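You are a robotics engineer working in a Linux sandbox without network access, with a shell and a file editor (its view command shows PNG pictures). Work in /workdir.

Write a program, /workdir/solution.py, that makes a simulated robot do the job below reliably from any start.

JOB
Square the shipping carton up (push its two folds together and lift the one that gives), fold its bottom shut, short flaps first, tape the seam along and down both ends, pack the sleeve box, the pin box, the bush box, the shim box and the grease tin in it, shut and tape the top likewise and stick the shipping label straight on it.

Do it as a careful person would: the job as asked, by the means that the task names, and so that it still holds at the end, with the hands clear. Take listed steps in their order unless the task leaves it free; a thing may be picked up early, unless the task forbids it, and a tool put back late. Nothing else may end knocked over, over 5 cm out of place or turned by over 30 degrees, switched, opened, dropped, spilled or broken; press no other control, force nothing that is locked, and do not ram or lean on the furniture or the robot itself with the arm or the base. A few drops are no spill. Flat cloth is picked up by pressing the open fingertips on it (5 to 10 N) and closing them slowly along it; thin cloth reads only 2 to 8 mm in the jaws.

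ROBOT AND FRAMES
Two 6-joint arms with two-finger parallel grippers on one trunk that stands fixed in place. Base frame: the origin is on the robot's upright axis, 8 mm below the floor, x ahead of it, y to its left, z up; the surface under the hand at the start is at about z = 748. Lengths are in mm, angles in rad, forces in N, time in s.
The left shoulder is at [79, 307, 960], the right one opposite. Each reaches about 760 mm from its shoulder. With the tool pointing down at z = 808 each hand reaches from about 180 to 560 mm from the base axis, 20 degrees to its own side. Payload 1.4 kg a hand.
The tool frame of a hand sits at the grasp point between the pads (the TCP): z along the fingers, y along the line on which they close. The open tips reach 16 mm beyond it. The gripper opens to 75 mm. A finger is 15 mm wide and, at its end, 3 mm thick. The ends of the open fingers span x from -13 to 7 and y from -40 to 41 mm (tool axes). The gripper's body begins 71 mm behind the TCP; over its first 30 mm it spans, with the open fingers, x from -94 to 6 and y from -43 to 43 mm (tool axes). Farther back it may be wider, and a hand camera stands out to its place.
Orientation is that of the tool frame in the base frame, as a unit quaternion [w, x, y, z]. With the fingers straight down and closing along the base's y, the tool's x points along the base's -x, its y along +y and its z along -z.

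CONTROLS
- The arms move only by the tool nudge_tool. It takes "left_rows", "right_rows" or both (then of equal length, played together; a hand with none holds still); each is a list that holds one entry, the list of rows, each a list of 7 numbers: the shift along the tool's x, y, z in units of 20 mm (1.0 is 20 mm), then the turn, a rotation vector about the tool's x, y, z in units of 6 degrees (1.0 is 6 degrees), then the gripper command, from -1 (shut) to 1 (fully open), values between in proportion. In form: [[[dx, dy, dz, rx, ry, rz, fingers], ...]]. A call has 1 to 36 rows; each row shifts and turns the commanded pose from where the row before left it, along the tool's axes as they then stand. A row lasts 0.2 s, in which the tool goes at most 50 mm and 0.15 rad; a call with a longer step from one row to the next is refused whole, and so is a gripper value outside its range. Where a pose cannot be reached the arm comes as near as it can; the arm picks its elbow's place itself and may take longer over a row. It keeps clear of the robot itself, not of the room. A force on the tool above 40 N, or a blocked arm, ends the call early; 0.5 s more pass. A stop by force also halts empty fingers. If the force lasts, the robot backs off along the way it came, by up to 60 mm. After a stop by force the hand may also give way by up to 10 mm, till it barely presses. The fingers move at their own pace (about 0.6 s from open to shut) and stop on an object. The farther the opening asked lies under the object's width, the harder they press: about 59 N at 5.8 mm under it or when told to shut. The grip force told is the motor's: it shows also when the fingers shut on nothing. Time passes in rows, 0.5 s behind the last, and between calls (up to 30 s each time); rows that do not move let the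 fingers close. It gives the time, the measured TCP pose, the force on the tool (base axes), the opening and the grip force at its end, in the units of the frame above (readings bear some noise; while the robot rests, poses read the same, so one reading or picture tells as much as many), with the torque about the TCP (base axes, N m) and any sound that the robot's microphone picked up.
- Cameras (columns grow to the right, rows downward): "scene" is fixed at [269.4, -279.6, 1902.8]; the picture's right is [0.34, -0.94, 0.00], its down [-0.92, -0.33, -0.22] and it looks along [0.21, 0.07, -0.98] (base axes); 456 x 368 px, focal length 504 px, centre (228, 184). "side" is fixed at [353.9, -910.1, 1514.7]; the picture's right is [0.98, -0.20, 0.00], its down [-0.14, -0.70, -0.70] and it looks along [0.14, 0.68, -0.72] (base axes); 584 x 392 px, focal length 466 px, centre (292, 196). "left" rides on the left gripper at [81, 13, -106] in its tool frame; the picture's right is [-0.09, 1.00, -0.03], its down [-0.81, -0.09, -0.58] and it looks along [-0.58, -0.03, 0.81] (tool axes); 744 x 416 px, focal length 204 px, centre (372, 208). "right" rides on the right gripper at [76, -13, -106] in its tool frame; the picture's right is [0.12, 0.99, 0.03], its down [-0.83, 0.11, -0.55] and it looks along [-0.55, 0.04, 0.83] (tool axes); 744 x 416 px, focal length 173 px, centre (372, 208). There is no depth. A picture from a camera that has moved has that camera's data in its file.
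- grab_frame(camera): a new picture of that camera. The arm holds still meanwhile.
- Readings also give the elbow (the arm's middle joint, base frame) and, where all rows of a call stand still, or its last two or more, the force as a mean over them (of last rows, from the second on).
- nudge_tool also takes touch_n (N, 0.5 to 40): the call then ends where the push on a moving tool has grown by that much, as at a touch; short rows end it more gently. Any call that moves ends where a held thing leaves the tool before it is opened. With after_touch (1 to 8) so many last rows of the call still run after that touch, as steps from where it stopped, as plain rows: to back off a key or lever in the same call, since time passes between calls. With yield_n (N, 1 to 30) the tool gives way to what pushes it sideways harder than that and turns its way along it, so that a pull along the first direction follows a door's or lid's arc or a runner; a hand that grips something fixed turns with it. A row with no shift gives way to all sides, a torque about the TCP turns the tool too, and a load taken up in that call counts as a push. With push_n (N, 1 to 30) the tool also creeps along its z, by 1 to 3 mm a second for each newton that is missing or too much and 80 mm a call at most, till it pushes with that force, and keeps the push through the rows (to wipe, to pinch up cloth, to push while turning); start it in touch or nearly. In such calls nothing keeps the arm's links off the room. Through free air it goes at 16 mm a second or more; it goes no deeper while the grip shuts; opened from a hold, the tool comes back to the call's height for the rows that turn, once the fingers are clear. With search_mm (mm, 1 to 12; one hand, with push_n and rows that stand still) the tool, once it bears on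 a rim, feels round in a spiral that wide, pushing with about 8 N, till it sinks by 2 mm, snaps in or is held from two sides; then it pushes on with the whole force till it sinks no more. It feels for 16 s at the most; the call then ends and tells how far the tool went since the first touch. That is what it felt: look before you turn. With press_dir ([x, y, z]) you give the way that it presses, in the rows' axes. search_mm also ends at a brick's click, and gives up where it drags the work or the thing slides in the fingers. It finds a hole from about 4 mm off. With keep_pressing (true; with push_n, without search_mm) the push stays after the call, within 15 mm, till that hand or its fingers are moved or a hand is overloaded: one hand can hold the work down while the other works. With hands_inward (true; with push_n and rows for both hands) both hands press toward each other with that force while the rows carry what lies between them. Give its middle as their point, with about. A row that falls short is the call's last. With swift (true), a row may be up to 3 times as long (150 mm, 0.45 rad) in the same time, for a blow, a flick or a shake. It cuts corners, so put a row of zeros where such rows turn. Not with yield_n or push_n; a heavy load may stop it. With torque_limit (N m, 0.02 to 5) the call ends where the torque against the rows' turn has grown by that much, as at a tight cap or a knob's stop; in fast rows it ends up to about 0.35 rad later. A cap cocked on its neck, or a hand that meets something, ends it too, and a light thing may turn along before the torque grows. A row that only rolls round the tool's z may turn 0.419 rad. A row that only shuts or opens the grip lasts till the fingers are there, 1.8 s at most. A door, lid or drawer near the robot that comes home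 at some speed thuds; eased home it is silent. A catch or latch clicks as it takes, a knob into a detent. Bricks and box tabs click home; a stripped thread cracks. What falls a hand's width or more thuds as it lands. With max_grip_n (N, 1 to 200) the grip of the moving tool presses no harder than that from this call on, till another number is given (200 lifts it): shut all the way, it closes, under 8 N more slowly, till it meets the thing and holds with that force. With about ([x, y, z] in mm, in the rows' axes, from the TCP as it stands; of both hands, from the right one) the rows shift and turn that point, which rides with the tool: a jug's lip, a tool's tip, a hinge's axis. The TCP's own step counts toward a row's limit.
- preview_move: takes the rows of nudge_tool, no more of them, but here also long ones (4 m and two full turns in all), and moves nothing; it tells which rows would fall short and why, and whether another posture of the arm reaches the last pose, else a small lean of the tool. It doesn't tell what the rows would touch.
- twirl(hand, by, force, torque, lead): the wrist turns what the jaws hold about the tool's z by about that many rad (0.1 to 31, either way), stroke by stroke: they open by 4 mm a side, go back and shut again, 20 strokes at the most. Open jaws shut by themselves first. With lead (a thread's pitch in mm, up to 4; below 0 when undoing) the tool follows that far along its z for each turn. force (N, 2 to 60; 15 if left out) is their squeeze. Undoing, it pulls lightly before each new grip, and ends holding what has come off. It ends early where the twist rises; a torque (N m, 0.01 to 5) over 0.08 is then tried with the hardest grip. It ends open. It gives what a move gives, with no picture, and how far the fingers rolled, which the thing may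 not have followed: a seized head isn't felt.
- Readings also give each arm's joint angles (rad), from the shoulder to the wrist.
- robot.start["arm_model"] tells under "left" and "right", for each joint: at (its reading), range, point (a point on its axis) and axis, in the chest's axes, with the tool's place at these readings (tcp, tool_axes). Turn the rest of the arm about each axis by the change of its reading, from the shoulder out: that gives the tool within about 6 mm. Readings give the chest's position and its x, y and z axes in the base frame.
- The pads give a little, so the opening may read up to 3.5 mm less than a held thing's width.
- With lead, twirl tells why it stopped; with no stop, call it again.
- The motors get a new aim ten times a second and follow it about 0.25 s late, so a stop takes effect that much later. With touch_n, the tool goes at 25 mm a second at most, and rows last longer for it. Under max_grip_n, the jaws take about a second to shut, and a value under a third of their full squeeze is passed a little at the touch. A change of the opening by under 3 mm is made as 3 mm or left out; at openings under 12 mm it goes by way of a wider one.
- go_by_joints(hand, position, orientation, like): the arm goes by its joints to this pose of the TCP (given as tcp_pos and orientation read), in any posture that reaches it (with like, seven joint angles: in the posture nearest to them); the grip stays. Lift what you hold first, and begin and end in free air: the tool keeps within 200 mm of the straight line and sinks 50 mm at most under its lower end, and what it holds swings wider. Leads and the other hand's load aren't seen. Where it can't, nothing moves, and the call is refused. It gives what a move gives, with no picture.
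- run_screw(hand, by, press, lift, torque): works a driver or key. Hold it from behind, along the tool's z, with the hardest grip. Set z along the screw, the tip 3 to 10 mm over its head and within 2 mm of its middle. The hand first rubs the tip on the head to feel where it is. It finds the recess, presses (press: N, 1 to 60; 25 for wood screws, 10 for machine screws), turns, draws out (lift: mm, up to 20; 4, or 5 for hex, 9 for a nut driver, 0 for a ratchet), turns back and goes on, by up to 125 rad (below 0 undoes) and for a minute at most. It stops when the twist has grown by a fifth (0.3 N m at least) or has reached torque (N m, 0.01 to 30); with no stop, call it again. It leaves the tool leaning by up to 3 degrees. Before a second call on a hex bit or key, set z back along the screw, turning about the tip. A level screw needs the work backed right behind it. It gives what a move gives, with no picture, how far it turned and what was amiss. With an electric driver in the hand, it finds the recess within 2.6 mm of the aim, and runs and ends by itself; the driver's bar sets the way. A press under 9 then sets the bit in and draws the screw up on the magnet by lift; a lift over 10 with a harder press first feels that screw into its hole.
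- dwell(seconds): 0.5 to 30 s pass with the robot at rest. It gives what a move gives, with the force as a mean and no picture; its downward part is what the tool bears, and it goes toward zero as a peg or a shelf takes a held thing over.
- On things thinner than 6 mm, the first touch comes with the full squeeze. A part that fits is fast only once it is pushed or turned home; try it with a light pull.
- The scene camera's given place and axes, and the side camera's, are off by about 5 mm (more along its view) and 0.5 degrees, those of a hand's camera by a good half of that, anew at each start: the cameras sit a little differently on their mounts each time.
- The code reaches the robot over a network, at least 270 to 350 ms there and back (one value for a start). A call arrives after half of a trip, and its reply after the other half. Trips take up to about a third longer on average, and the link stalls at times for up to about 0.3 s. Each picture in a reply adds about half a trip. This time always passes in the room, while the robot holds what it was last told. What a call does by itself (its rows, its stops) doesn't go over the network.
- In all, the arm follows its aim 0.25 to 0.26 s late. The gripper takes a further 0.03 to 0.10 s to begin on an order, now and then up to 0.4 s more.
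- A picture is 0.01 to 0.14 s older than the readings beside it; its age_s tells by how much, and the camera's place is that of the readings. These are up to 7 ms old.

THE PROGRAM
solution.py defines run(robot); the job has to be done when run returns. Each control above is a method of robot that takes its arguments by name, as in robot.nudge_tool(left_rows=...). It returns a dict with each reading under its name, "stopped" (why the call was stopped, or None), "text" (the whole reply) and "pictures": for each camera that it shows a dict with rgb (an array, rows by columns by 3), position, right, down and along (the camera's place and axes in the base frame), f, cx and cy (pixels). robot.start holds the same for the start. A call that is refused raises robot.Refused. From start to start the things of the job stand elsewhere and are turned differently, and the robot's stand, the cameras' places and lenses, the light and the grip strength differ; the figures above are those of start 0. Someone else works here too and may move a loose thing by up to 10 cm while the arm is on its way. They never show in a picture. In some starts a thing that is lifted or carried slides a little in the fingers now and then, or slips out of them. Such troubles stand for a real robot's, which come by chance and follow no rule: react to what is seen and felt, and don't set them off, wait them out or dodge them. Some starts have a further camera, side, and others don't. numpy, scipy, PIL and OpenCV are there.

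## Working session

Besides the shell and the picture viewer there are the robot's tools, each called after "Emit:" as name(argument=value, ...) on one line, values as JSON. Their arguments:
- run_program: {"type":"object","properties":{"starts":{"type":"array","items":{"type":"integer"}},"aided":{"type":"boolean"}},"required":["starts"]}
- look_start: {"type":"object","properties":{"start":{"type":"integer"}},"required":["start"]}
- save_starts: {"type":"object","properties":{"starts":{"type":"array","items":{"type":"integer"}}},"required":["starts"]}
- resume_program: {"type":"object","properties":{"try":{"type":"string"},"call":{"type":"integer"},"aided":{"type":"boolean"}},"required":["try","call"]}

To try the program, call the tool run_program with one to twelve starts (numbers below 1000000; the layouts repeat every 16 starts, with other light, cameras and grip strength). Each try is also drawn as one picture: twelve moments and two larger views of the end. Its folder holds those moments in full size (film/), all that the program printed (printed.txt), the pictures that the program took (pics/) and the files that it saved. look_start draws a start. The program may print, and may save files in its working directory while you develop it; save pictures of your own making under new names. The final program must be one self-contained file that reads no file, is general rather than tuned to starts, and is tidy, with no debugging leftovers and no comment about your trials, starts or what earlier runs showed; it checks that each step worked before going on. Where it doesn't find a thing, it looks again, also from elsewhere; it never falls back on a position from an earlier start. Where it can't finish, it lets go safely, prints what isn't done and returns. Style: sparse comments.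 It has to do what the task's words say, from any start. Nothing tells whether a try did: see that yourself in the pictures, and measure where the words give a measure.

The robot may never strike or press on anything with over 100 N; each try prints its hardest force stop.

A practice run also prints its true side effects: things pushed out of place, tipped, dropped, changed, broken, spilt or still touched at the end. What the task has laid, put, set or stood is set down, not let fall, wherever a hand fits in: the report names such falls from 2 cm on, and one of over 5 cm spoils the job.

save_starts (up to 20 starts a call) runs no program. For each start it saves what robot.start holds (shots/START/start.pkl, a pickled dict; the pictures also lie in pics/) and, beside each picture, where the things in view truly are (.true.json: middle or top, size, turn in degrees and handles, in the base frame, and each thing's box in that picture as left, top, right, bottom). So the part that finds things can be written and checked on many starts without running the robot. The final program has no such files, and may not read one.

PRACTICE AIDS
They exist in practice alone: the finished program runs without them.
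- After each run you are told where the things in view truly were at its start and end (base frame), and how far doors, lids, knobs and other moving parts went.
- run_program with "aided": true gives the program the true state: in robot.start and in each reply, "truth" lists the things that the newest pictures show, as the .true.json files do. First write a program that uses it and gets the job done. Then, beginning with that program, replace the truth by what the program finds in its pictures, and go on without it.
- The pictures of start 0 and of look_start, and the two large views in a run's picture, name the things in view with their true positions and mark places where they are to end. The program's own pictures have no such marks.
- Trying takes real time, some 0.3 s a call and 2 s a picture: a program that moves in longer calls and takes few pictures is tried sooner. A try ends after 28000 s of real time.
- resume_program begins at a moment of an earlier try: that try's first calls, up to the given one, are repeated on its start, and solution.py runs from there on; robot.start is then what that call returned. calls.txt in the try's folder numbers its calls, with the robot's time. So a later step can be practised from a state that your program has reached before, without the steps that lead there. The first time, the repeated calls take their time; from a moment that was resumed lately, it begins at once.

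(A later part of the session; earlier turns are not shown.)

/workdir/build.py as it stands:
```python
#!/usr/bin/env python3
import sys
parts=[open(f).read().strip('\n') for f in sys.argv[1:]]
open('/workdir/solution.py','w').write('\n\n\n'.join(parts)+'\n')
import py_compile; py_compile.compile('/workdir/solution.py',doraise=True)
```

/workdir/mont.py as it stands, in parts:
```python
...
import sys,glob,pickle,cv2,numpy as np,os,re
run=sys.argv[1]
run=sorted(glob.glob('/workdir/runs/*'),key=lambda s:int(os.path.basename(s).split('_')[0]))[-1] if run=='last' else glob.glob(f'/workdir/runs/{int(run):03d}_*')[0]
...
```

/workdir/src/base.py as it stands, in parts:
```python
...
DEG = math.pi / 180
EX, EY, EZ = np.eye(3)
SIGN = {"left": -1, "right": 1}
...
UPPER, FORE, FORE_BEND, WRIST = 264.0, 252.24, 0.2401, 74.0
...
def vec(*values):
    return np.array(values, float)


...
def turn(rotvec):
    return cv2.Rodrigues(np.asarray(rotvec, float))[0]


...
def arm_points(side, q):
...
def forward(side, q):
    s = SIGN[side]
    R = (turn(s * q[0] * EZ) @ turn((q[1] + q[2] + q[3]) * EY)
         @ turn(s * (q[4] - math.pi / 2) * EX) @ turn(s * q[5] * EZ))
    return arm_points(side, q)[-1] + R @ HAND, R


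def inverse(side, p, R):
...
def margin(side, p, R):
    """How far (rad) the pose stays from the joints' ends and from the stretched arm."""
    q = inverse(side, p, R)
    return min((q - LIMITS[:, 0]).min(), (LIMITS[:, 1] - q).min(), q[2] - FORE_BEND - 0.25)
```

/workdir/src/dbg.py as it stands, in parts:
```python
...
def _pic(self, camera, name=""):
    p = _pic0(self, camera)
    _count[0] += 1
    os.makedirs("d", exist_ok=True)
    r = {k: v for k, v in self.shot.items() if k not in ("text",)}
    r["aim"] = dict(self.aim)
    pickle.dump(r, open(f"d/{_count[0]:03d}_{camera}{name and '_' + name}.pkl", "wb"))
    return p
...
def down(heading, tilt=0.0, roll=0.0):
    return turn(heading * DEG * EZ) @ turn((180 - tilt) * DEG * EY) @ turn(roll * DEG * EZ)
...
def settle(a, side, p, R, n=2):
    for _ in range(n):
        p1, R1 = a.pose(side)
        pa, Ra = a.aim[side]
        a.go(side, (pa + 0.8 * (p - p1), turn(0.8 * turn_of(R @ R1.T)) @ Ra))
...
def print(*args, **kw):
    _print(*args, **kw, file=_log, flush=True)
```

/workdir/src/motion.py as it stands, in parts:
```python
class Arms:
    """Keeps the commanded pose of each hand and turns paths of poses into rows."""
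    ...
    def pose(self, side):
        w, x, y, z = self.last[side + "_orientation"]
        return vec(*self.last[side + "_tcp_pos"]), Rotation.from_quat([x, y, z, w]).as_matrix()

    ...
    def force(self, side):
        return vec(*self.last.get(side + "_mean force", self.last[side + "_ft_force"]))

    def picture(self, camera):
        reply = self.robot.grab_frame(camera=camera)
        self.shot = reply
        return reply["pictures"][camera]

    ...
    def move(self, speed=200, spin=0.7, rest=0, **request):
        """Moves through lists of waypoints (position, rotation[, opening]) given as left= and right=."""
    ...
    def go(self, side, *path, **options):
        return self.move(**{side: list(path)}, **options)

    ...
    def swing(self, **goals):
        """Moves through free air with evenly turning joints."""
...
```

View /workdir/v/m.png

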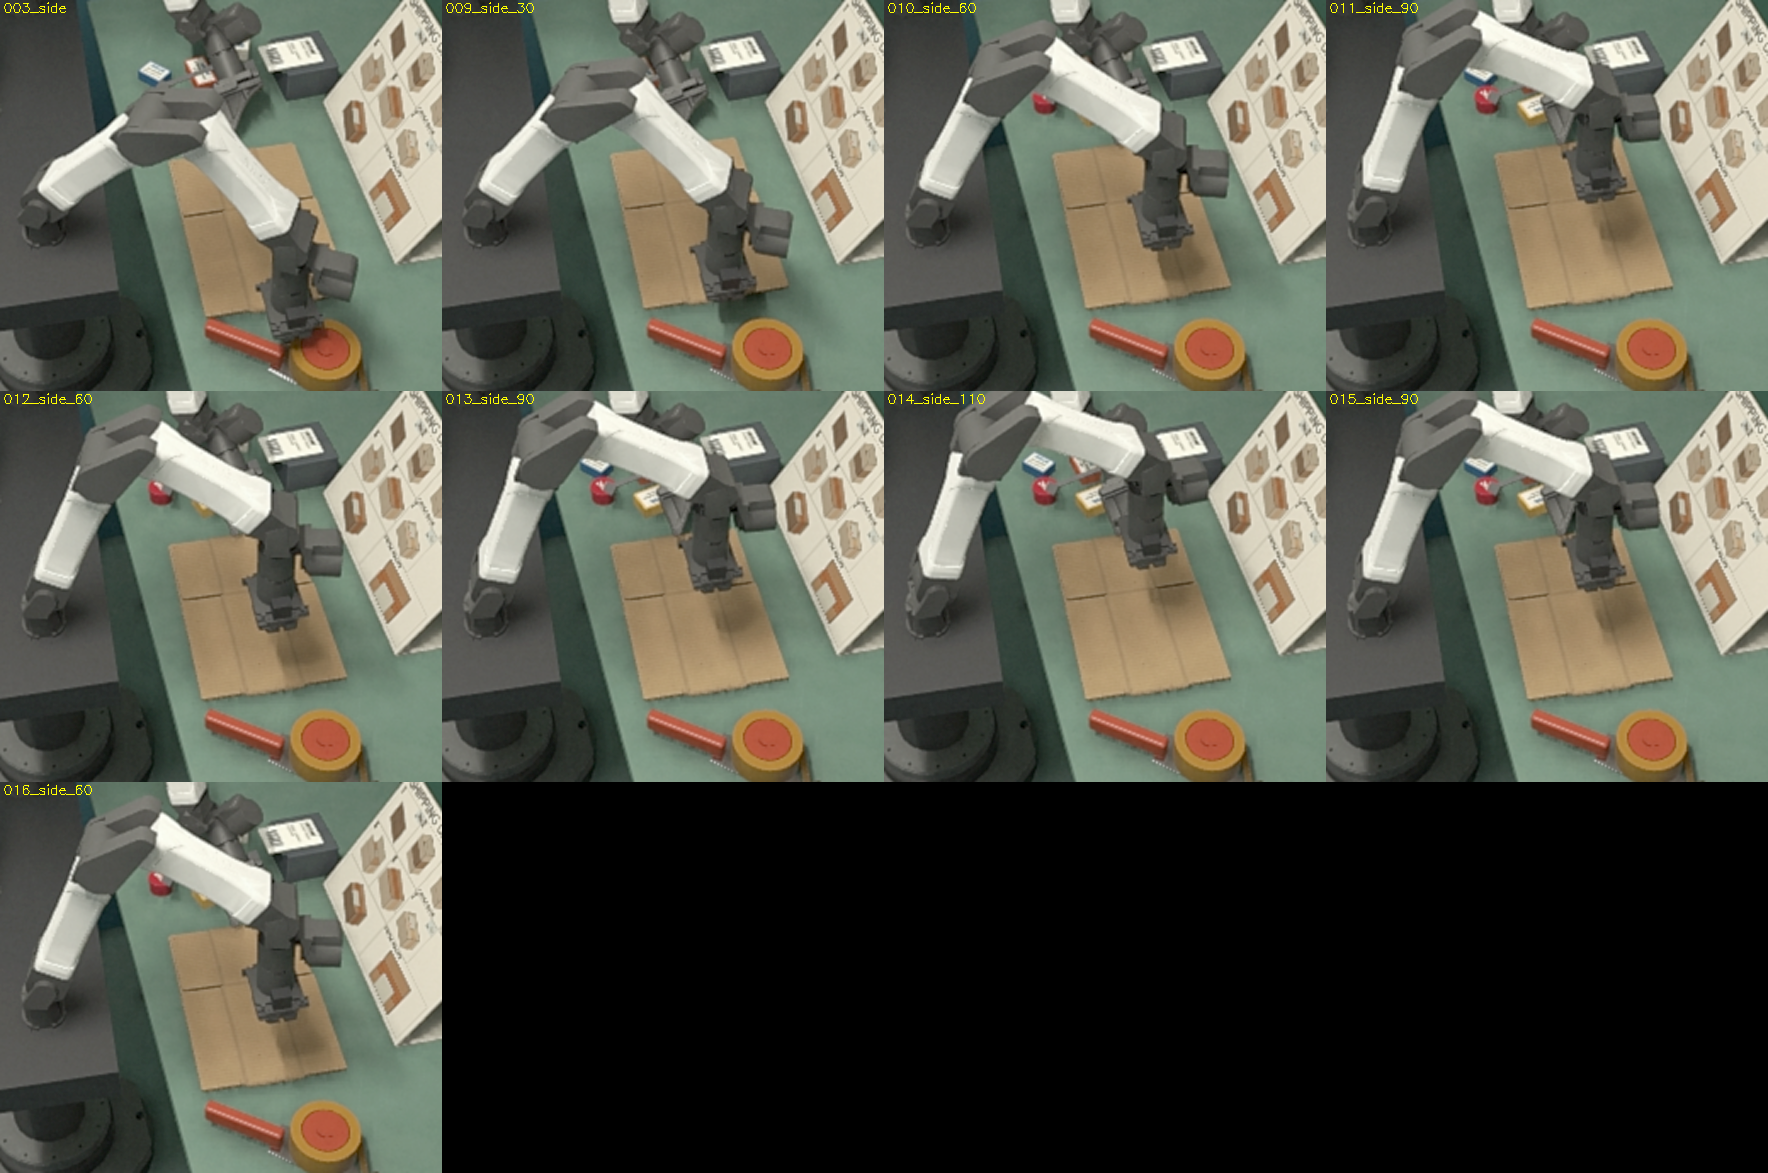

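```bash
cd /workdir; rm v/m.png; sed -i 's/    r\["aim"\] = dict(self.aim)/    r["aim"] = dict(self.aim); r["pose"] = {s: self.pose(s) for s in SIGN}; r["last"] = {k: v for k, v in self.last.items() if k not in ("pictures", "truth", "text")}/' src/dbg.py; sed -i "s#^run=sys.argv\[1\]#run=sys.argv[1]\nos.system('rm -f '+os.environ.get('OUT','/workdir/v/m.png'))#" mont.py; python3 - <<'EOF'
import pickle,glob
exec(open('src/base.py').read())
ims=[]
for k,f in enumerate(sorted(glob.glob('runs/007_start5/d/*.pkl'))):
    if k==1: continue
    r=pickle.load(open(f,'rb'));c=r['pictures']['side'];p,R=r['aim']['right']
    ax=int(f[-5]);Z,U=np.meshgrid(np.arange(-280,40,.5),np.arange(-140,140,.5),indexing='ij')
    L=np.stack([U,0*U,Z],-1) if ax==1 else np.stack([0*U-20,U,Z],-1)
    P=L@R.T+p-c['position'];d=P@c['along']
    im=cv2.remap(c['rgb'],(c['cx']-.5+c['f']*(P@c['right'])/d).astype('f'),(c['cy']-.5+c['f']*(P@c['down'])/d).astype('f'),cv2.INTER_CUBIC)
    im=(255*(im/255)**.5).astype(np.uint8)
    for u in range(-140,141,20):
        for z in range(-280,41,20): cv2.circle(im,(2*(u+140),2*(z+280)),2 if u%100==0 or z%100==0 else 1,(255,0,0) if u==0 or z==0 else (255,255,0),-1)
    ims.append(im)
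cv2.imwrite('v/m.png',np.hstack(ims[:3])[:,:,::-1]);print(len(ims))
EOF
```

```text
5
```

View /workdir/v/m.png

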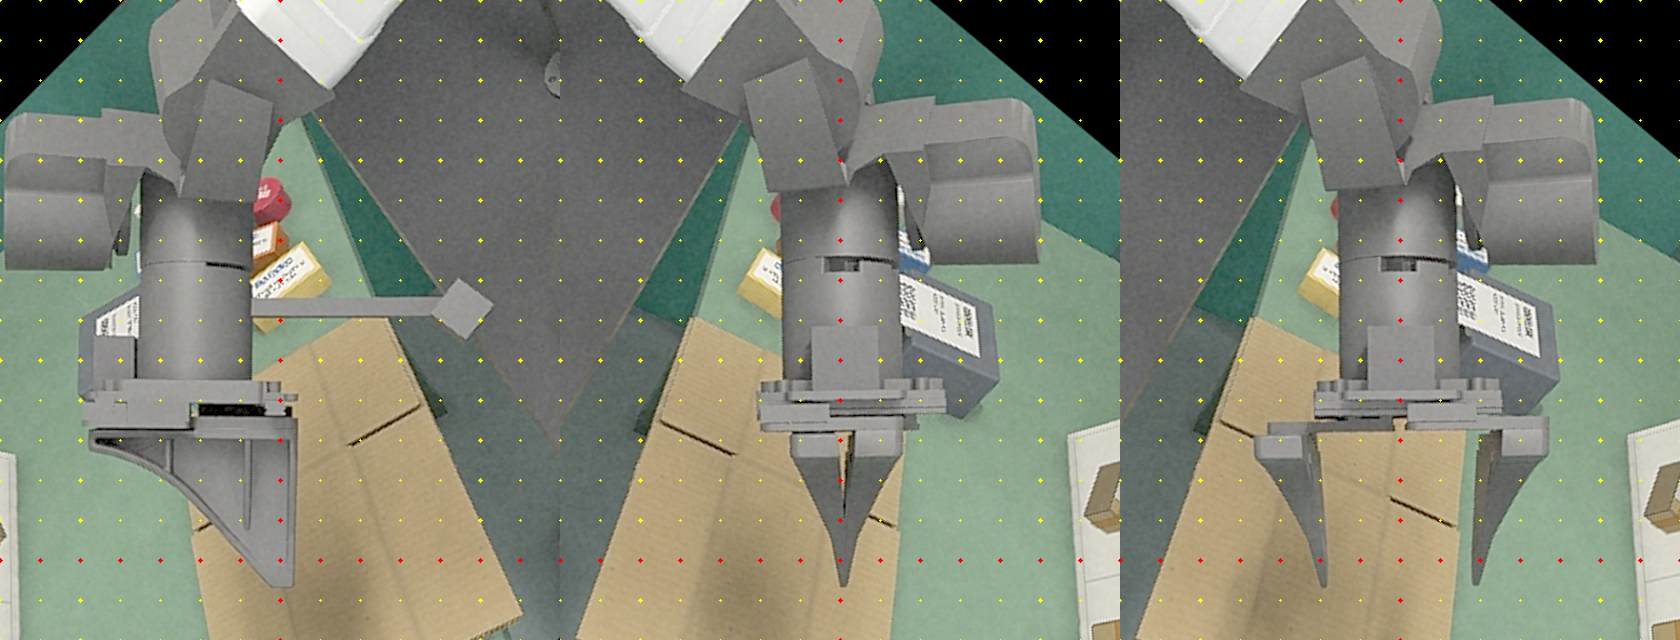

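```bash
cd /workdir
cat >> src/dbg.py <<'EOF'
def brief(a, side, tag=""):
    print(tag, side[0], np.round(a.pose(side)[0]), "F", a.force(side), a.last["stopped"] or "")
def ang(a, *names):
    th = {"".join(w[0] if w != "back" else "k" for w in t["name"].split()[2:]): t for t in a.last.get("truth", []) if "shipping carton" in t["name"]}
    if "kw" in th: th["w"] = {"now": 180 - th["kw"]["now"]}
    for n in ("lw", "rw"):
        if n in th: th["w"] = th[n]
    return " ".join(f"{n}={th[n]['now']:.0f}" if n in th else f"{n}=?" for n in names) + " in " + str([int(v) for v in th["i"]["top"]] + [int(th["i"]["yaw"])] if "i" in th else "") + (f" tilt {th['']['tilt']}" if "" in th else "")
EOF
cat > exp/sq1.py <<'EOF'
def run(robot):
    a = Arms(robot)
    T = 730.0
    L = vec(419, -61, T); hinge = vec(421, -281, T + 2)
    Rl = turn(-42 * DEG * EX) @ down(0, 5)
    Rr = down(-90, 0)
    tip = vec(2, 0, 16)
    pl = L + vec(0, 8, 1) - Rl @ tip
    pr = hinge + vec(0, -150 - 20, 2) - Rr @ tip
    a.swing(left=(pl + 100 * EZ, Rl, 0), right=(pr + 100 * EZ, Rr, 0))
    a.move(left=(pl + 15 * EZ, Rl), right=(pr + 15 * EZ, Rr))
    settle(a, "left", pl + 15 * EZ, Rl); settle(a, "right", pr + 15 * EZ, Rr)
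    a.move(left=(a.aim["left"][0] - 32 * EZ, a.aim["left"][1]), right=(a.aim["right"][0] - 20 * EZ, a.aim["right"][1]), speed=40, rest=2)
    brief(a, "left"); brief(a, "right")
    p, R = a.aim["right"]; a.go("right", (p + 8 * EZ, R), rest=2); brief(a, "right")
    for k in range(3):
        p, R = a.aim["right"]
        a.go("right", (p + 14 * EY, R), rest=2); brief(a, "right", ang(a, "w"))
    a.picture("left"); a.picture("right")
    p0, R = a.aim["right"]
    for th in [4, 8, 12, 20, 40, 60, 75, 90, 75, 60, 45, 70, 90, 105, 90, 75, 60]:
        p = p0 + 150 * vec(0, 1 - math.cos(th * DEG), math.sin(th * DEG)) - 6 * EY * min(1, th / 30)
        a.go("right", (p, R), speed=60, rest=2); brief(a, "right", f"{th} " + ang(a, "w"))
        if th in (40, 105): a.picture("side", str(th))
    a.picture("left"); a.picture("right")
EOF
./build.py src/base.py src/motion.py src/dbg.py exp/sq1.py
```

```text
(no output)
```

Emit:
run_program(starts=[7], aided=true)

```text
start 7: the program ran to its end; ended at 53 s after 34 calls; force stops 0; side effects: order carton is still touched; order carton right is still touched; picture: runs/008_start7/film.png
truly, at the start (base frame, mm): shipping carton middle [420.0, -171.0, 732.0], turned -89.0 degrees; sleeve box middle [406.0, 61.0, 744.0], turned -161.0 degrees; shipping carton inside top [378.0, -172.0, 809.0], turned -89.0 degrees; pin box middle [397.0, 159.0, 744.0], turned -80.0 degrees; bush box middle [484.0, 234.0, 746.0], turned 162.0 degrees; shim box middle [304.0, 177.0, 743.0], turned -47.0 degrees; grease tin middle [305.0, 94.0, 746.0], turned 114.0 degrees; shipping label middle [575.0, 121.0, 806.0], turned -85.0 degrees; shipping carton left bottom flap middle [337.0, -137.0, 739.0], turned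 to 0.0 degrees (shut 90.0, open 0.0); shipping carton left wall middle [419.0, -136.0, 739.0], turned to 2.0 degrees (shut 90.0, open 0.0); shipping carton front bottom flap middle [333.0, -173.0, 732.0], turned to 0.0 degrees (shut 90.0, open 0.0); shipping carton left top flap middle [502.0, -135.0, 739.0], turned to 0.0 degrees (shut 90.0, open 0.0); shipping carton front top flap middle [506.0, -170.0, 732.0], turned to 0.0 degrees (shut 90.0, open 0.0); shipping carton back bottom flap middle [335.0, -322.0, 741.0], turned to 0.0 degrees (shut 90.0, open 0.0); shipping carton back wall middle [422.0, -321.0, 741.0], turned to 178.0 degrees (shut 90.0, open 0.0); label feeder middle [601.0, 123.0, 768.0], turned -85.0 degrees
truly, at the end (base frame, mm): shipping carton middle [438.0, -132.0, 774.0], turned -89.0 degrees; sleeve box middle [406.0, 61.0, 744.0], turned -161.0 degrees; shipping carton inside top [395.0, -103.0, 845.0], turned -89.0 degrees; pin box middle [397.0, 159.0, 744.0], turned -80.0 degrees; bush box middle [484.0, 234.0, 746.0], turned 162.0 degrees; shim box middle [304.0, 177.0, 743.0], turned -47.0 degrees; grease tin middle [305.0, 94.0, 746.0], turned 114.0 degrees; shipping label middle [575.0, 121.0, 806.0], turned -85.0 degrees; shipping carton left wall middle [437.0, -97.0, 767.0], turned to 2.1 degrees (shut 90.0, open 0.0); shipping carton right wall middle [440.0, -302.0, 847.0], turned to 2.1 degrees (shut 90.0, open 0.0); shipping carton left bottom flap middle [355.0, -98.0, 767.0], turned to 0.0 degrees (shut 90.0, open 0.0); shipping carton right bottom flap middle [358.0, -303.0, 847.0], turned to -0.0 degrees (shut 90.0, open 0.0); shipping carton back wall middle [440.0, -267.0, 840.0], turned to 177.9 degrees (shut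 90.0, open 0.0); shipping carton left top flap middle [520.0, -96.0, 767.0], turned to 0.0 degrees (shut 90.0, open 0.0); shipping carton right top flap middle [523.0, -301.0, 847.0], turned to -0.0 degrees (shut 90.0, open 0.0); shipping carton back bottom flap middle [353.0, -268.0, 840.0], turned to 0.0 degrees (shut 90.0, open 0.0)
truly, parts that move: shipping carton left bottom flap turns from 90 (shut) to 0 (open) degrees: 0 at the start, 0 to 0 on the way, 0 at the end; shipping carton left wall turns from 90 (shut) to 0 (open) degrees: 2 at the start, 2 to 2.1 on the way, 2.1 at the end; shipping carton front bottom flap turns from 90 (shut) to 0 (open) degrees: 0 at the start, 0 to 0 on the way, -0 at the end; shipping carton left top flap turns from 90 (shut) to 0 (open) degrees: 0 at the start, 0 to 0 on the way, 0 at the end; shipping carton front top flap turns from 90 (shut) to 0 (open) degrees: 0 at the start, 0 to 0 on the way, -0 at the end; shipping carton back bottom flap turns from 90 (shut) to 0 (open) degrees: 0 at the start, 0 to 0 on the way, 0 at the end; shipping carton back wall turns from 90 (shut) to 0 (open) degrees: 178 at the start, 177.9 to 178 on the way, 177.9 at the end; shipping carton back top flap turns from 90 (shut) to 0 (open) degrees: 0 at the start, 0 to 0 on the way, 0 at the end
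```

```bash
cd /workdir; ./lg | tr -s ' '
```

```text
 l [418. -42. 736.] F [-2.7 4.3 7.2] 
 r [ 420. -454. 750.] F [-3.3 0.3 4.4] 
 r [ 420. -454. 751.] F [-1.3 -0.4 3. ] 
w=2 in [378, -172, 809, -89] tilt 0 r [ 420. -439. 746.] F [ 2. -2.8 1.6] 
w=2 in [378, -172, 809, -89] tilt 0 r [ 421. -433. 746.] F [ 3.4 -5.2 1.5] 
w=2 in [377, -164, 809, -89] tilt 0 r [ 423. -425. 746.] F [ 3.1 -6.1 1.6] 
4 w=2 in [377, -164, 809, -89] tilt 0 r [ 422. -425. 747.] F [ 4.3 -6. -2.4] 
8 w=2 in [378, -162, 812, -88] tilt 2 r [ 424. -424. 758.] F [ 3.7 -4.8 -3. ] 
12 w=2 in [378, -160, 815, -88] tilt 3 r [ 424. -424. 766.] F [ 2.2 -4.8 -2.8] 
20 w=2 in [377, -156, 820, -89] tilt 6 r [ 422. -422. 785.] F [ 0.3 -4.7 -2.7] 
40 w=2 in [379, -143, 833, -88] tilt 14 r [ 430. -410. 835.] F [-0.1 -6.9 -1.5] 
60 w=2 in [388, -122, 842, -87] tilt 20 r [ 440. -387. 873.] F [ 0.4 -10.2 0.6] 
75 w=2 in [395, -109, 848, -86] tilt 25 r [ 452. -369. 897.] F [ 1.1 -14.2 3.5] 
90 w=2 in [400, -99, 851, -84] tilt 28 r [ 463. -354. 914.] F [ 1.3 -18.5 7.2] 
75 w=2 in [397, -100, 850, -86] tilt 27 r [ 450. -360. 909.] F [-0.1 -9.1 5.3] 
60 w=2 in [394, -106, 845, -89] tilt 23 r [ 437. -373. 886.] F [-0.2 -5.4 3.5] 
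45 w=2 in [391, -114, 839, -91] tilt 18 r [ 428. -386. 859.] F [ 0.5 -1.9 1.9] 
70 w=2 in [396, -107, 845, -88] tilt 23 r [ 444. -370. 887.] F [ 0.6 -12.3 1.9] 
90 w=2 in [401, -96, 851, -84] tilt 27 r [ 464. -350. 912.] F [ 2.1 -18.8 6.9] 
105 w=2 in [407, -93, 854, -78] tilt 31 r [ 492. -335. 928.] F [ 4.2 -21.7 10.7] 
90 w=2 in [403, -93, 853, -82] tilt 29 r [ 472. -344. 922.] F [ 2.7 -12.9 7.9] 
75 w=2 in [399, -97, 850, -86] tilt 26 r [ 451. -357. 907.] F [ 0.1 -9.1 5.5] 
60 w=2 in [395, -103, 845, -89] tilt 22 r [ 437. -370. 886.] F [ 0.3 -5. 3.6] 
```

```bash
cd /workdir; sed -i "s/f\"{n}={th\[n\]\['now'\]:.0f}\"/f\"{n}={th[n]['now']:.1f}\"/" src/dbg.py; cat >> src/dbg.py <<'EOF'
def shift(a, speed=60, rest=2, **d):
    return a.move(speed=speed, rest=rest, **{s: (a.aim[s][0] + v, a.aim[s][1]) for s, v in d.items()})
def flatframe(reply):
    t = next(t for t in reply["truth"] if t["name"] == "shipping carton inside")
    u = turn(t["yaw"] * DEG * EZ) @ EX; v = np.cross(EZ, u)
    return vec(*t["top"]) + 42 * v - 78.7 * EZ, u, v
EOF
cat > exp/sq2.py <<'EOF'
def run(robot):
    a = Arms(robot)
    c, u, v = flatframe(robot.start)
    hd = math.degrees(math.atan2(v[1], v[0]))
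    tip = vec(2, 0, 16)
    R0 = turn(-15 * DEG * v) @ down(hd, 0)
    Rl = turn(-40 * DEG * v) @ down(hd, 0)
    Rr = turn(40 * DEG * v) @ down(hd, 0)
    p0 = c - 125 * u + 3 * EZ - R0 @ tip
    pl = c - 65 * u + 2 * EZ - Rl @ tip
    pr = c + 335 * u + 2 * EZ - Rr @ tip
    a.swing(left=(p0 + 100 * EZ, R0, 0), right=(pr + 100 * EZ, Rr, 0))
    a.move(left=(p0 + 15 * EZ, R0), right=(pr + 15 * EZ, Rr))
    settle(a, "left", p0 + 15 * EZ, R0); settle(a, "right", pr + 15 * EZ, Rr)
    shift(a, left=-17 * EZ, right=-19 * EZ); brief(a, "left", p0); brief(a, "right", pr)
    off = a.aim["left"][0] - p0
    a.go("left", (pl + off, Rl), speed=30, rest=2); brief(a, "left", f"{pl} " + ang(a, "w"))
    shift(a, left=-10 * EZ); brief(a, "left")
    z0 = a.pose("right")[0][2]
    for h in (4, 6):
        for k in range(4):
            shift(a, right=(z0 + h - a.pose("right")[0][2]) * EZ * 1.3 - (5 * u if h == 4 else 0), rest=0)
        brief(a, "right", f"h{h} " + ang(a, "w"))
        for k in range(5):
            shift(a, right=-14 * u, left=11 * u); brief(a, "right", ang(a, "w")); brief(a, "left", "     ")
            if k == 1: a.picture("left"); a.picture("right")
            if a.last["stopped"]: return
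        a.picture("side")
        if "w=2." not in ang(a, "w"): return
        shift(a, right=70 * u, left=-55 * u)
EOF
./build.py src/base.py src/motion.py src/dbg.py exp/sq2.py
```

```text
(no output)
```

Emit:
run_program(starts=[5], aided=true)

```text
start 5: the program ran to its end; ended at 45 s after 35 calls; force stops 1, the hardest at 44 N; side effects: order label feed is still touched; picture: runs/009_start5/film.png
truly, at the start (base frame, mm): shipping carton middle [347.0, -76.0, 751.0], turned -85.0 degrees; sleeve box middle [289.0, 115.0, 764.0], turned -4.0 degrees; shipping carton inside top [305.0, -80.0, 828.0], turned -85.0 degrees; pin box middle [309.0, 198.0, 764.0], turned 24.0 degrees; bush box middle [371.0, 390.0, 766.0], turned 45.0 degrees; shim box middle [406.0, 299.0, 762.0], turned -170.0 degrees; grease tin middle [262.0, 263.0, 764.0], turned -141.0 degrees; shipping label middle [432.0, 133.0, 824.0], turned -79.0 degrees; shipping carton left wall middle [344.0, -41.0, 757.0], turned to 2.0 degrees (shut 90.0, open 0.0); shipping carton left bottom flap middle [262.0, -48.0, 757.0], turned to 0.0 degrees (shut 90.0, open 0.0); shipping carton front bottom flap middle [261.0, -84.0, 751.0], turned to 0.0 degrees (shut 90.0, open 0.0); label feeder middle [457.0, 138.0, 787.0], turned -79.0 degrees; shipping carton left top flap middle [426.0, -35.0, 757.0], turned to 0.0 degrees (shut 90.0, open 0.0); shipping carton front top flap middle [433.0, -69.0, 751.0], turned to 0.0 degrees (shut 90.0, open 0.0); shipping carton back wall middle [360.0, -226.0, 760.0], turned to 178.0 degrees (shut 90.0, open 0.0); shipping carton back bottom flap middle [274.0, -233.0, 760.0], turned to 0.0 degrees (shut 90.0, open 0.0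)
truly, at the end (base frame, mm): shipping carton middle [343.0, -63.0, 751.0], turned -83.0 degrees; sleeve box middle [289.0, 115.0, 764.0], turned -4.0 degrees; shipping carton inside top [301.0, -68.0, 828.0], turned -83.0 degrees; pin box middle [309.0, 198.0, 764.0], turned 24.0 degrees; bush box middle [371.0, 390.0, 766.0], turned 45.0 degrees; shim box middle [406.0, 299.0, 762.0], turned -170.0 degrees; grease tin middle [262.0, 263.0, 764.0], turned -141.0 degrees; shipping label middle [430.0, 137.0, 824.0], turned -81.0 degrees; shipping carton left wall middle [339.0, -28.0, 757.0], turned to 2.0 degrees (shut 90.0, open 0.0); shipping carton left bottom flap middle [257.0, -38.0, 757.0], turned to 0.0 degrees (shut 90.0, open 0.0); shipping carton left top flap middle [420.0, -18.0, 757.0], turned to 0.0 degrees (shut 90.0, open 0.0); shipping carton front bottom flap middle [257.0, -73.0, 751.0], turned to -0.0 degrees (shut 90.0, open 0.0); shipping carton front top flap middle [428.0, -53.0, 751.0], turned to 0.0 degrees (shut 90.0, open 0.0); shipping carton right wall middle [364.0, -247.0, 753.0], turned to 2.0 degrees (shut 90.0, open 0.0); shipping carton right bottom flap middle [282.0, -256.0, 753.0], turned to -0.0 degrees (shut 90.0, open 0.0); shipping carton right top flap middle [446.0, -237.0, 753.0], turned to -0.0 degrees (shut 90.0, open 0.0)
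truly, parts that move: shipping carton left wall turns from 90 (shut) to 0 (open) degrees: 2 at the start, 2 to 2 on the way, 2 at the end; shipping carton left bottom flap turns from 90 (shut) to 0 (open) degrees: 0 at the start, 0 to 0 on the way, 0 at the end; shipping carton front bottom flap turns from 90 (shut) to 0 (open) degrees: 0 at the start, 0 to 0 on the way, -0 at the end; shipping carton left top flap turns from 90 (shut) to 0 (open) degrees: 0 at the start, 0 to 0 on the way, 0 at the end; shipping carton front top flap turns from 90 (shut) to 0 (open) degrees: 0 at the start, 0 to 0 on the way, 0 at the end; shipping carton back wall turns from 90 (shut) to 0 (open) degrees: 178 at the start, 178 to 178 on the way, 178 at the end; shipping carton back bottom flap turns from 90 (shut) to 0 (open) degrees: 0 at the start, 0 to 0 on the way, 0 at the end; shipping carton right wall turns from 90 (shut) to 0 (open) degrees: 2 at the start, 2 to 2 on the way, 2 at the end
```

```bash
cd /workdir; ./lg | tr -s ' '; GAMMA=0.7 ./mont.py last 'left|right' 4 2.5 300 150 450 290
```

```text
[337.6 52.5 767.8] l [336. 57. 792.] F [-7.2 9.8 33. ] 
[ 378.9 -420.1 763.6] r [ 380. -418. 770.] F [-6.2 2.2 5.9] 
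[342.3 -1.2 763.6] w=2.0 in [305, -80, 828, -85] tilt 0 l [339. 51. 801.] F [-1.4 1.1 1.6] stopped in row 4 (left hand): the force on the tool passed its limit at 44 N (the readings are from after the stop); the commanded pose is now the measured one
 l [339. 51. 801.] F [-1.5 1.9 7.1] 
h4 w=2.0 in [305, -80, 828, -85] tilt 0 r [ 373. -402. 776.] F [ 4.7 -4.9 -1.4] 
w=2.0 in [305, -80, 828, -85] tilt 0 r [ 371. -387. 777.] F [ 3.9 -4.1 -0.9] 
 l [338. 43. 790.] F [-4.5 4.1 6.4] 
w=2.0 in [305, -80, 828, -85] tilt 0 r [ 371. -374. 777.] F [ 4. -4.6 -0.4] 
 l [338. 36. 789.] F [-4.1 4. 2.9] 
w=2.0 in [305, -80, 828, -85] tilt 0 r [ 371. -359. 777.] F [ 4. -4. -0.7] 
 l [338. 27. 786.] F [-3.5 3.1 1.3] 
w=2.0 in [305, -80, 828, -85] tilt 0 r [ 372. -346. 777.] F [ 4.2 -4.3 -1.1] 
 l [340. 16. 786.] F [-4.3 3.5 1.5] 
w=2.0 in [303, -69, 828, -85] tilt 0 r [ 371. -333. 777.] F [ 4.1 -4.4 -0.5] 
 l [342. 2. 786.] F [-4.2 3.8 1. ] 
h6 w=2.0 in [303, -69, 828, -85] tilt 0 r [ 378. -393. 776.] F [-2.2 2.1 1.2] 
w=2.0 in [303, -69, 828, -85] tilt 0 r [ 374. -385. 769.] F [ 2.9 -2.9 -1.4] 
 l [333. 23. 786.] F [-2.2 -4.6 -1.4] 
w=2.0 in [303, -69, 828, -85] tilt 0 r [ 369. -372. 767.] F [ 4.2 -3.8 -2.4] 
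 l [336. 30. 787.] F [-3.9 1.8 1.5] 
w=2.0 in [303, -69, 828, -85] tilt 0 r [ 368. -359. 767.] F [ 3.8 -3.9 -1.8] 
 l [336. 26. 788.] F [-5. 4.2 2.6] 
w=2.0 in [303, -69, 828, -84] tilt 0 r [ 366. -346. 767.] F [ 3.6 -3.6 -2.1] 
 l [338. 16. 786.] F [-3.9 3.6 1.7] 
w=2.0 in [301, -68, 828, -83] tilt 0 r [ 366. -332. 768.] F [ 3.7 -3.6 -2.2] 
 l [340. 3. 787.] F [-4. 4. 1.3] 
/workdir/runs/009_start5 4
```

View /workdir/v/m.png

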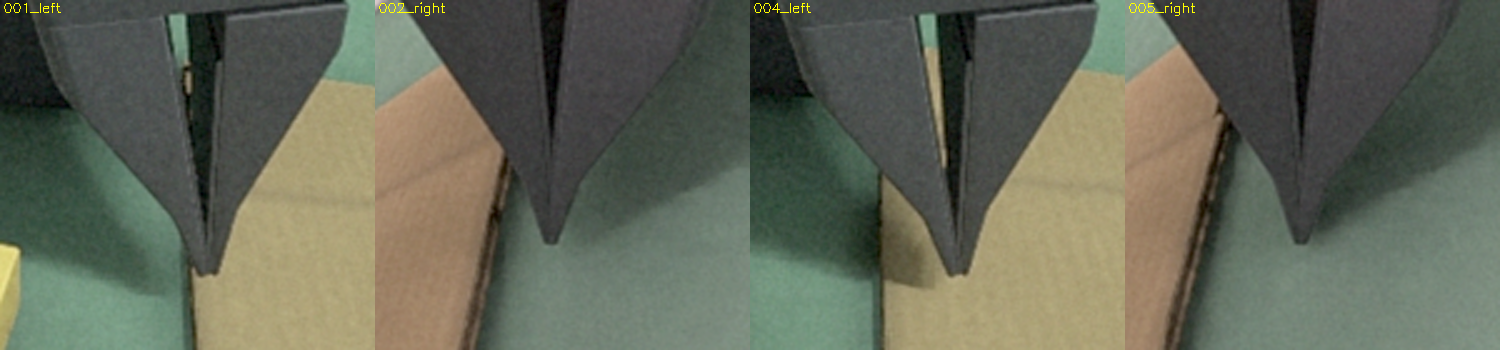

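```bash
cd /workdir; cat > exp/sq2.py <<'EOF'
def run(robot):
    a = Arms(robot)
    c, u, v = flatframe(robot.start)
    hd = math.degrees(math.atan2(v[1], v[0]))
    tip = vec(5, 0, 16)
    Rl = turn(-38 * DEG * v) @ down(hd, 10)
    Rr = turn(26 * DEG * v) @ down(hd, 20)
    pl = c - 122 * u + 2 * EZ - Rl @ tip
    pr = c + 275 * u + 2 * EZ - Rr @ tip
    a.swing(left=(pl + 100 * EZ, Rl, 0), right=(pr + 100 * EZ, Rr, 0))
    a.move(left=(pl + 15 * EZ, Rl), right=(pr + 15 * EZ, Rr))
    settle(a, "left", pl + 15 * EZ, Rl); settle(a, "right", pr + 15 * EZ, Rr)
    shift(a, left=-27 * EZ, right=-19 * EZ); brief(a, "left", pl); brief(a, "right", pr)
    z0 = a.pose("right")[0][2]
    shift(a, right=-25 * u + 8 * EZ); brief(a, "right", ang(a, "w"))
    for h in (0, 12, 6):
        shift(a, right=h * EZ)
        brief(a, "right", f"h{h} " + ang(a, "w"))
        for k in range(4):
            shift(a, right=-20 * u, left=14 * u); brief(a, "right", ang(a, "w")); 
            if k == 3: brief(a, "left", "     ")
            if a.last["stopped"]: return
        a.picture("left"); a.picture("right")
        if "w=2." not in ang(a, "w"): return
        shift(a, right=(80 + 6 * (h == 0)) * u, left=-56 * u)
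EOF
./build.py src/base.py src/motion.py src/dbg.py exp/sq2.py
```

```text
(no output)
```

Emit:
run_program(starts=[6], aided=true)

```text
start 6: the program ran to its end; ended at 49 s after 32 calls; force stops 0; side effects: order carton is still touched; order carton back is still touched; picture: runs/010_start6/film.png
truly, at the start (base frame, mm): shipping carton middle [510.0, -92.0, 750.0], turned -80.0 degrees; sleeve box middle [406.0, 142.0, 762.0], turned -83.0 degrees; shipping carton inside top [469.0, -99.0, 826.0], turned -80.0 degrees; pin box middle [507.0, 183.0, 762.0], turned 64.0 degrees; bush box middle [390.0, 277.0, 764.0], turned 160.0 degrees; shim box middle [563.0, 117.0, 761.0], turned 174.0 degrees; grease tin middle [547.0, 291.0, 763.0], turned 33.0 degrees; shipping label middle [667.0, 138.0, 823.0], turned -92.0 degrees; shipping carton left bottom flap middle [423.0, -72.0, 756.0], turned to 0.0 degrees (shut 90.0, open 0.0); shipping carton front bottom flap middle [426.0, -107.0, 750.0], turned to 0.0 degrees (shut 90.0, open 0.0); shipping carton left wall middle [504.0, -57.0, 756.0], turned to 2.0 degrees (shut 90.0, open 0.0); shipping carton back bottom flap middle [453.0, -255.0, 759.0], turned to 0.0 degrees (shut 90.0, open 0.0); shipping carton right bottom flap middle [463.0, -289.0, 752.0], turned to -0.0 degrees (shut 90.0, open 0.0); shipping carton back wall middle [538.0, -239.0, 759.0], turned to 178.0 degrees (shut 90.0, open 0.0); shipping carton left top flap middle [585.0, -42.0, 756.0], turned to 0.0 degrees (shut 90.0, open 0.0); shipping carton front top flap middle [595.0, -76.0, 750.0], turned to 0.0 degrees (shut 90.0, open 0.0)
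truly, at the end (base frame, mm): shipping carton middle [531.0, -85.0, 750.0], turned -85.0 degrees; sleeve box middle [406.0, 142.0, 762.0], turned -83.0 degrees; shipping carton inside top [489.0, -89.0, 827.0], turned -85.0 degrees; pin box middle [507.0, 183.0, 762.0], turned 64.0 degrees; bush box middle [390.0, 277.0, 764.0], turned 160.0 degrees; shim box middle [563.0, 117.0, 761.0], turned 174.0 degrees; grease tin middle [547.0, 291.0, 763.0], turned 33.0 degrees; shipping label middle [667.0, 138.0, 823.0], turned -92.0 degrees; shipping carton right wall middle [546.0, -270.0, 752.0], turned to 2.0 degrees (shut 90.0, open 0.0); shipping carton left wall middle [528.0, -50.0, 756.0], turned to 2.0 degrees (shut 90.0, open 0.0); shipping carton left top flap middle [610.0, -44.0, 756.0], turned to 0.0 degrees (shut 90.0, open 0.0); shipping carton right top flap middle [628.0, -263.0, 752.0], turned to -0.0 degrees (shut 90.0, open 0.0); shipping carton back wall middle [543.0, -235.0, 759.0], turned to 178.0 degrees (shut 90.0, open 0.0); shipping carton right bottom flap middle [463.0, -276.0, 752.0], turned to -0.0 degrees (shut 90.0, open 0.0); shipping carton left bottom flap middle [446.0, -57.0, 756.0], turned to 0.0 degrees (shut 90.0, open 0.0); shipping carton front top flap middle [617.0, -78.0, 750.0], turned to 0.0 degrees (shut 90.0, open 0.0)
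truly, parts that move: shipping carton left bottom flap turns from 90 (shut) to 0 (open) degrees: 0 at the start, 0 to 0 on the way, 0 at the end; shipping carton front bottom flap turns from 90 (shut) to 0 (open) degrees: 0 at the start, 0 to 0 on the way, 0 at the end; shipping carton left wall turns from 90 (shut) to 0 (open) degrees: 2 at the start, 2 to 2 on the way, 2 at the end; shipping carton back bottom flap turns from 90 (shut) to 0 (open) degrees: 0 at the start, 0 to 0 on the way, 0 at the end; shipping carton right bottom flap turns from 90 (shut) to 0 (open) degrees: -0 at the start, -0 to -0 on the way, -0 at the end; shipping carton back wall turns from 90 (shut) to 0 (open) degrees: 178 at the start, 178 to 178 on the way, 178 at the end; shipping carton left top flap turns from 90 (shut) to 0 (open) degrees: 0 at the start, 0 to 0 on the way, 0 at the end; shipping carton front top flap turns from 90 (shut) to 0 (open) degrees: 0 at the start, 0 to 0 on the way, 0 at the end
```

```bash
cd /workdir; ./lg | tr -s ' '; GAMMA=0.7 ./mont.py last 'left|right' 6 2 310 150 440 290
```

```text
[489.5 38.9 762.4] l [490. 39. 769.] F [-6.7 6.7 10.9] 
[ 558.6 -369.9 764.4] r [ 560. -369. 768.] F [-0.9 -0.8 4.6] 
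w=2.0 in [469, -99, 826, -80] tilt 0 r [ 560. -364. 770.] F [ 5.5 -7.9 5.3] 
h0 w=2.0 in [469, -99, 826, -80] tilt 0 r [ 560. -364. 770.] F [ 5. -7.3 5. ] 
w=2.0 in [467, -90, 827, -79] tilt 0 r [ 559. -347. 770.] F [ 5.5 -7.4 5.3] 
w=2.0 in [467, -89, 827, -79] tilt 0 r [ 559. -343. 770.] F [ 4.4 -10.9 5.8] 
w=2.0 in [474, -87, 827, -81] tilt 0 r [ 558. -341. 770.] F [ 3.7 -13.4 6.7] 
w=2.0 in [482, -85, 827, -82] tilt 0 r [ 558. -338. 770.] F [ 2.9 -16.1 8. ] 
 l [518. 26. 770.] F [-8.5 18.8 15.6] 
h12 w=2.0 in [480, -85, 827, -83] tilt 0 r [ 555. -350. 772.] F [-7.3 1.7 0.5] 
w=2.0 in [480, -85, 827, -83] tilt 0 r [ 555. -347. 771.] F [ 7. -7.3 2.2] 
w=2.0 in [483, -84, 827, -84] tilt 0 r [ 554. -345. 771.] F [ 6. -10. 2.7] 
w=2.0 in [483, -84, 827, -84] tilt 0 r [ 554. -342. 771.] F [ 5. -12.5 3.4] 
w=2.0 in [489, -83, 827, -85] tilt 0 r [ 554. -340. 771.] F [ 4.4 -15.3 4.4] 
 l [525. 25. 771.] F [-7.2 17.8 14.3] 
h6 w=2.0 in [488, -88, 827, -86] tilt 0 r [ 552. -356. 773.] F [-7.2 1.3 0. ] 
w=2.0 in [488, -89, 827, -85] tilt 1 r [ 553. -353. 771.] F [ 7.2 -8.3 1.2] 
w=2.0 in [488, -89, 827, -85] tilt 1 r [ 552. -350. 771.] F [ 6.4 -11.1 1.7] 
w=2.0 in [489, -89, 827, -85] tilt 0 r [ 553. -348. 771.] F [ 5.1 -13.2 2.2] 
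w=2.0 in [489, -89, 827, -85] tilt 0 r [ 552. -345. 771.] F [ 4.7 -16. 3. ] 
 l [526. 20. 772.] F [-7.7 16.3 13.6] 
/workdir/runs/010_start6 6
```

View /workdir/v/m.png

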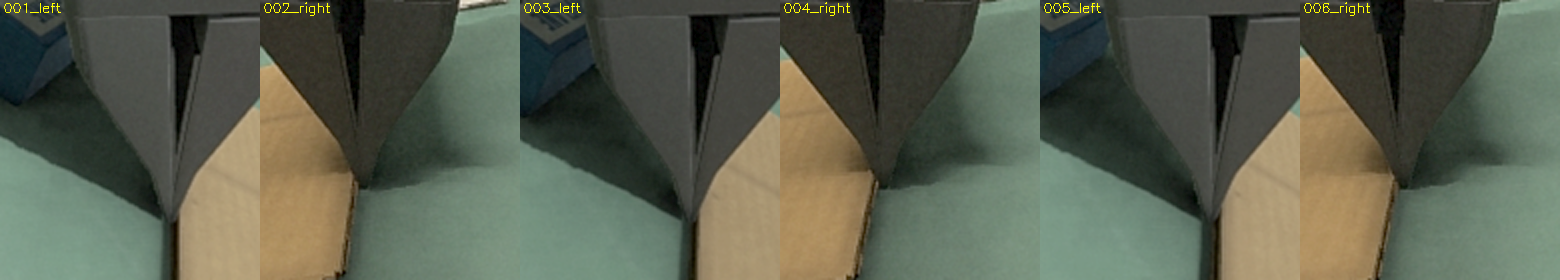

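```bash
cd /workdir; cat >> src/base.py <<'EOF'


def jacobian(side, q, point=None):
    """Shift (mm) of a point that rides with the tool, and the tool's turn, for each joint's turn."""
    s = SIGN[side]
    p, R = forward(side, q)
    shoulder, elbow, wrist, hand = arm_points(side, q)
    across = vec(-s * math.sin(q[0]), math.cos(q[0]), 0)
    axes = np.array([s * EZ, across, across, across, s * np.cross(across, hand - wrist) / WRIST, s * R[:, 2]])
    origins = np.array([(60, -300 * s, 960), shoulder, elbow, wrist, hand, hand])
    return np.vstack([np.cross(axes, (p if point is None else point) - origins).T, axes.T])
EOF
python3 - <<'EOF'
import pickle,glob
exec(open('src/base.py').read())
np.set_printoptions(precision=3,suppress=True,linewidth=200)
for f in sorted(glob.glob('runs/010*/d/*.pkl'))[::2]+sorted(glob.glob('runs/008*/d/*.pkl'))[::2]+sorted(glob.glob('runs/008*/d/*105.pkl')):
    r=pickle.load(open(f,'rb'))
    for s in SIGN:
        q=np.delete(r['last'][s+'_joint angles'],2);qa=inverse(s,*r['aim'][s]);J=jacobian(s,q)
        F=r['last'].get(s+'_mean force',r['last'][s+'_ft_force'])
        tau=-(J[:3].T@F/1000+J[3:].T@r['last'][s+'_moment'])
        print(s[0],qa-q,np.round(tau/(qa-q),1))
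EOF
```

```text
l [ 0.088  0.082 -0.002 -0.108 -0.02   0.044] [ 69.7  59.7 331.5  17.1   5.3   8.3]
r [ 0.098  0.03   0.038  0.009 -0.157  0.065] [ 79.9 162.  103.6 179.4  13.6  10.2]
l [ 0.088  0.08  -0.004 -0.07  -0.032  0.044] [69.7 59.5 74.3 20.1  6.9  9.3]
r [ 0.091  0.01   0.033  0.016 -0.16   0.064] [ 80.1 335.7 105.1 106.4  13.4  11.2]
l [ 0.081  0.075  0.003 -0.06  -0.027  0.038] [  65.2   59.  -160.8   24.     0.8    9. ]
r [ 0.094  0.003  0.027  0.029 -0.181  0.071] [ 80.7 817.8 123.8  62.7  12.9  10.7]
l [ 0.009  0.043 -0.006 -0.017  0.023  0.004] [ 63.4  53.3 -11.5  21.   29.6 -18.8]
r [ 0.02  -0.008  0.03  -0.004 -0.044  0.018] [  89.9 -209.7   81.3 -348.7   13.4   -4.7]
l [ 0.011  0.043 -0.006 -0.017  0.023  0.002] [ 78.7  48.   28.7  26.9  27.  -19.9]
r [ 0.034 -0.016  0.009  0.07  -0.082  0.011] [74.1  8.6 66.1  9.9 14.1  2.5]
l [ 0.069  0.045 -0.006 -0.029  0.025 -0.009] [75.  79.8 -6.5 21.7  4.4 -9. ]
r [ 0.021  0.023  0.027  0.049 -0.116 -0.013] [92.6 64.7 54.6 10.7  7.3  8. ]
l [ 0.069  0.045 -0.006 -0.031  0.025 -0.01 ] [ 74.6  74.8 -11.1  16.7   3.7   3.6]
r [ 0.121  0.047  0.061  0.187 -0.365 -0.033] [76.7 97.  80.  10.4 10.9 13.8]
```

```bash
cd /workdir; cat >> src/base.py <<'EOF'


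def loaded(side, p, R, force):
    """The pose to command so that the soft arm, standing at p and R, exerts this force."""
    q = inverse(side, p, R)
    return forward(side, q + jacobian(side, q)[:3].T @ force / 1000 / STIFFNESS)
EOF
sed -i 's/^HAND = .*/&\nSTIFFNESS = np.array([80.0, 80.0, 80.0, 10.0, 10.0, 10.0])/' src/base.py
cat > exp/sq2.py <<'EOF'
def run(robot):
    a = Arms(robot)
    c, u, v = flatframe(robot.start)
    hd = math.degrees(math.atan2(v[1], v[0]))
    tip = vec(2, 0, 16)
    Rl = turn(-42 * DEG * v) @ down(hd, 3)
    Rr = turn(30 * DEG * v) @ down(hd + 4, 14)
    pl = c - 120 * u + 2 * EZ - Rl @ tip
    pr = c + 272 * u + 2 * EZ - Rr @ tip
    print(margin("left", pl, Rl), margin("right", pr, Rr))
    a.swing(left=(pl + 100 * EZ, Rl, 0), right=(pr + 60 * EZ - 20 * v, Rr, 0))
    a.move(left=(pl + 15 * EZ, Rl), right=(pr + 15 * EZ, Rr))
    settle(a, "left", pl + 15 * EZ, Rl); settle(a, "right", pr + 15 * EZ, Rr)
    shift(a, left=-19 * EZ, right=-19 * EZ); brief(a, "left", pl); brief(a, "right", pr)
    pl[2] = a.pose("left")[0][2]; pr[2] = a.pose("right")[0][2]
    for h in (2, 5, 7.5):
        p = pr + h * EZ - (8 * u if h > 2 else 0)
        a.move(right=(p, Rr), left=loaded("left", pl, Rl, -3 * EZ)); settle(a, "right", p, Rr, 4)
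        for k in range(4):
            settle(a, "right", p - (k + 1) * 6 * u, Rr, 1)
        brief(a, "right", f"h{h} " + ang(a, "w"))
        p = a.pose("right")[0]
        for F, up in ((8, 0), (16, 8), (24, 16), (32, 24), (32, 45)):
            a.move(right=loaded("right", p + up * EZ, Rr, -F * u + F * up / 370 * EZ), left=loaded("left", pl, Rl, F * u - 4 * EZ), speed=80, rest=4)
            brief(a, "right", f"{F} " + ang(a, "w"))
            if a.last["stopped"]: return
        brief(a, "left"); a.picture("right"); a.picture("left")
        if "w=2." not in ang(a, "w"): return
        a.move(right=loaded("right", p, Rr, -3 * u), left=loaded("left", pl, Rl, 3 * u - 4 * EZ), speed=120)
EOF
./build.py src/base.py src/motion.py src/dbg.py exp/sq2.py
```

```text
(no output)
```

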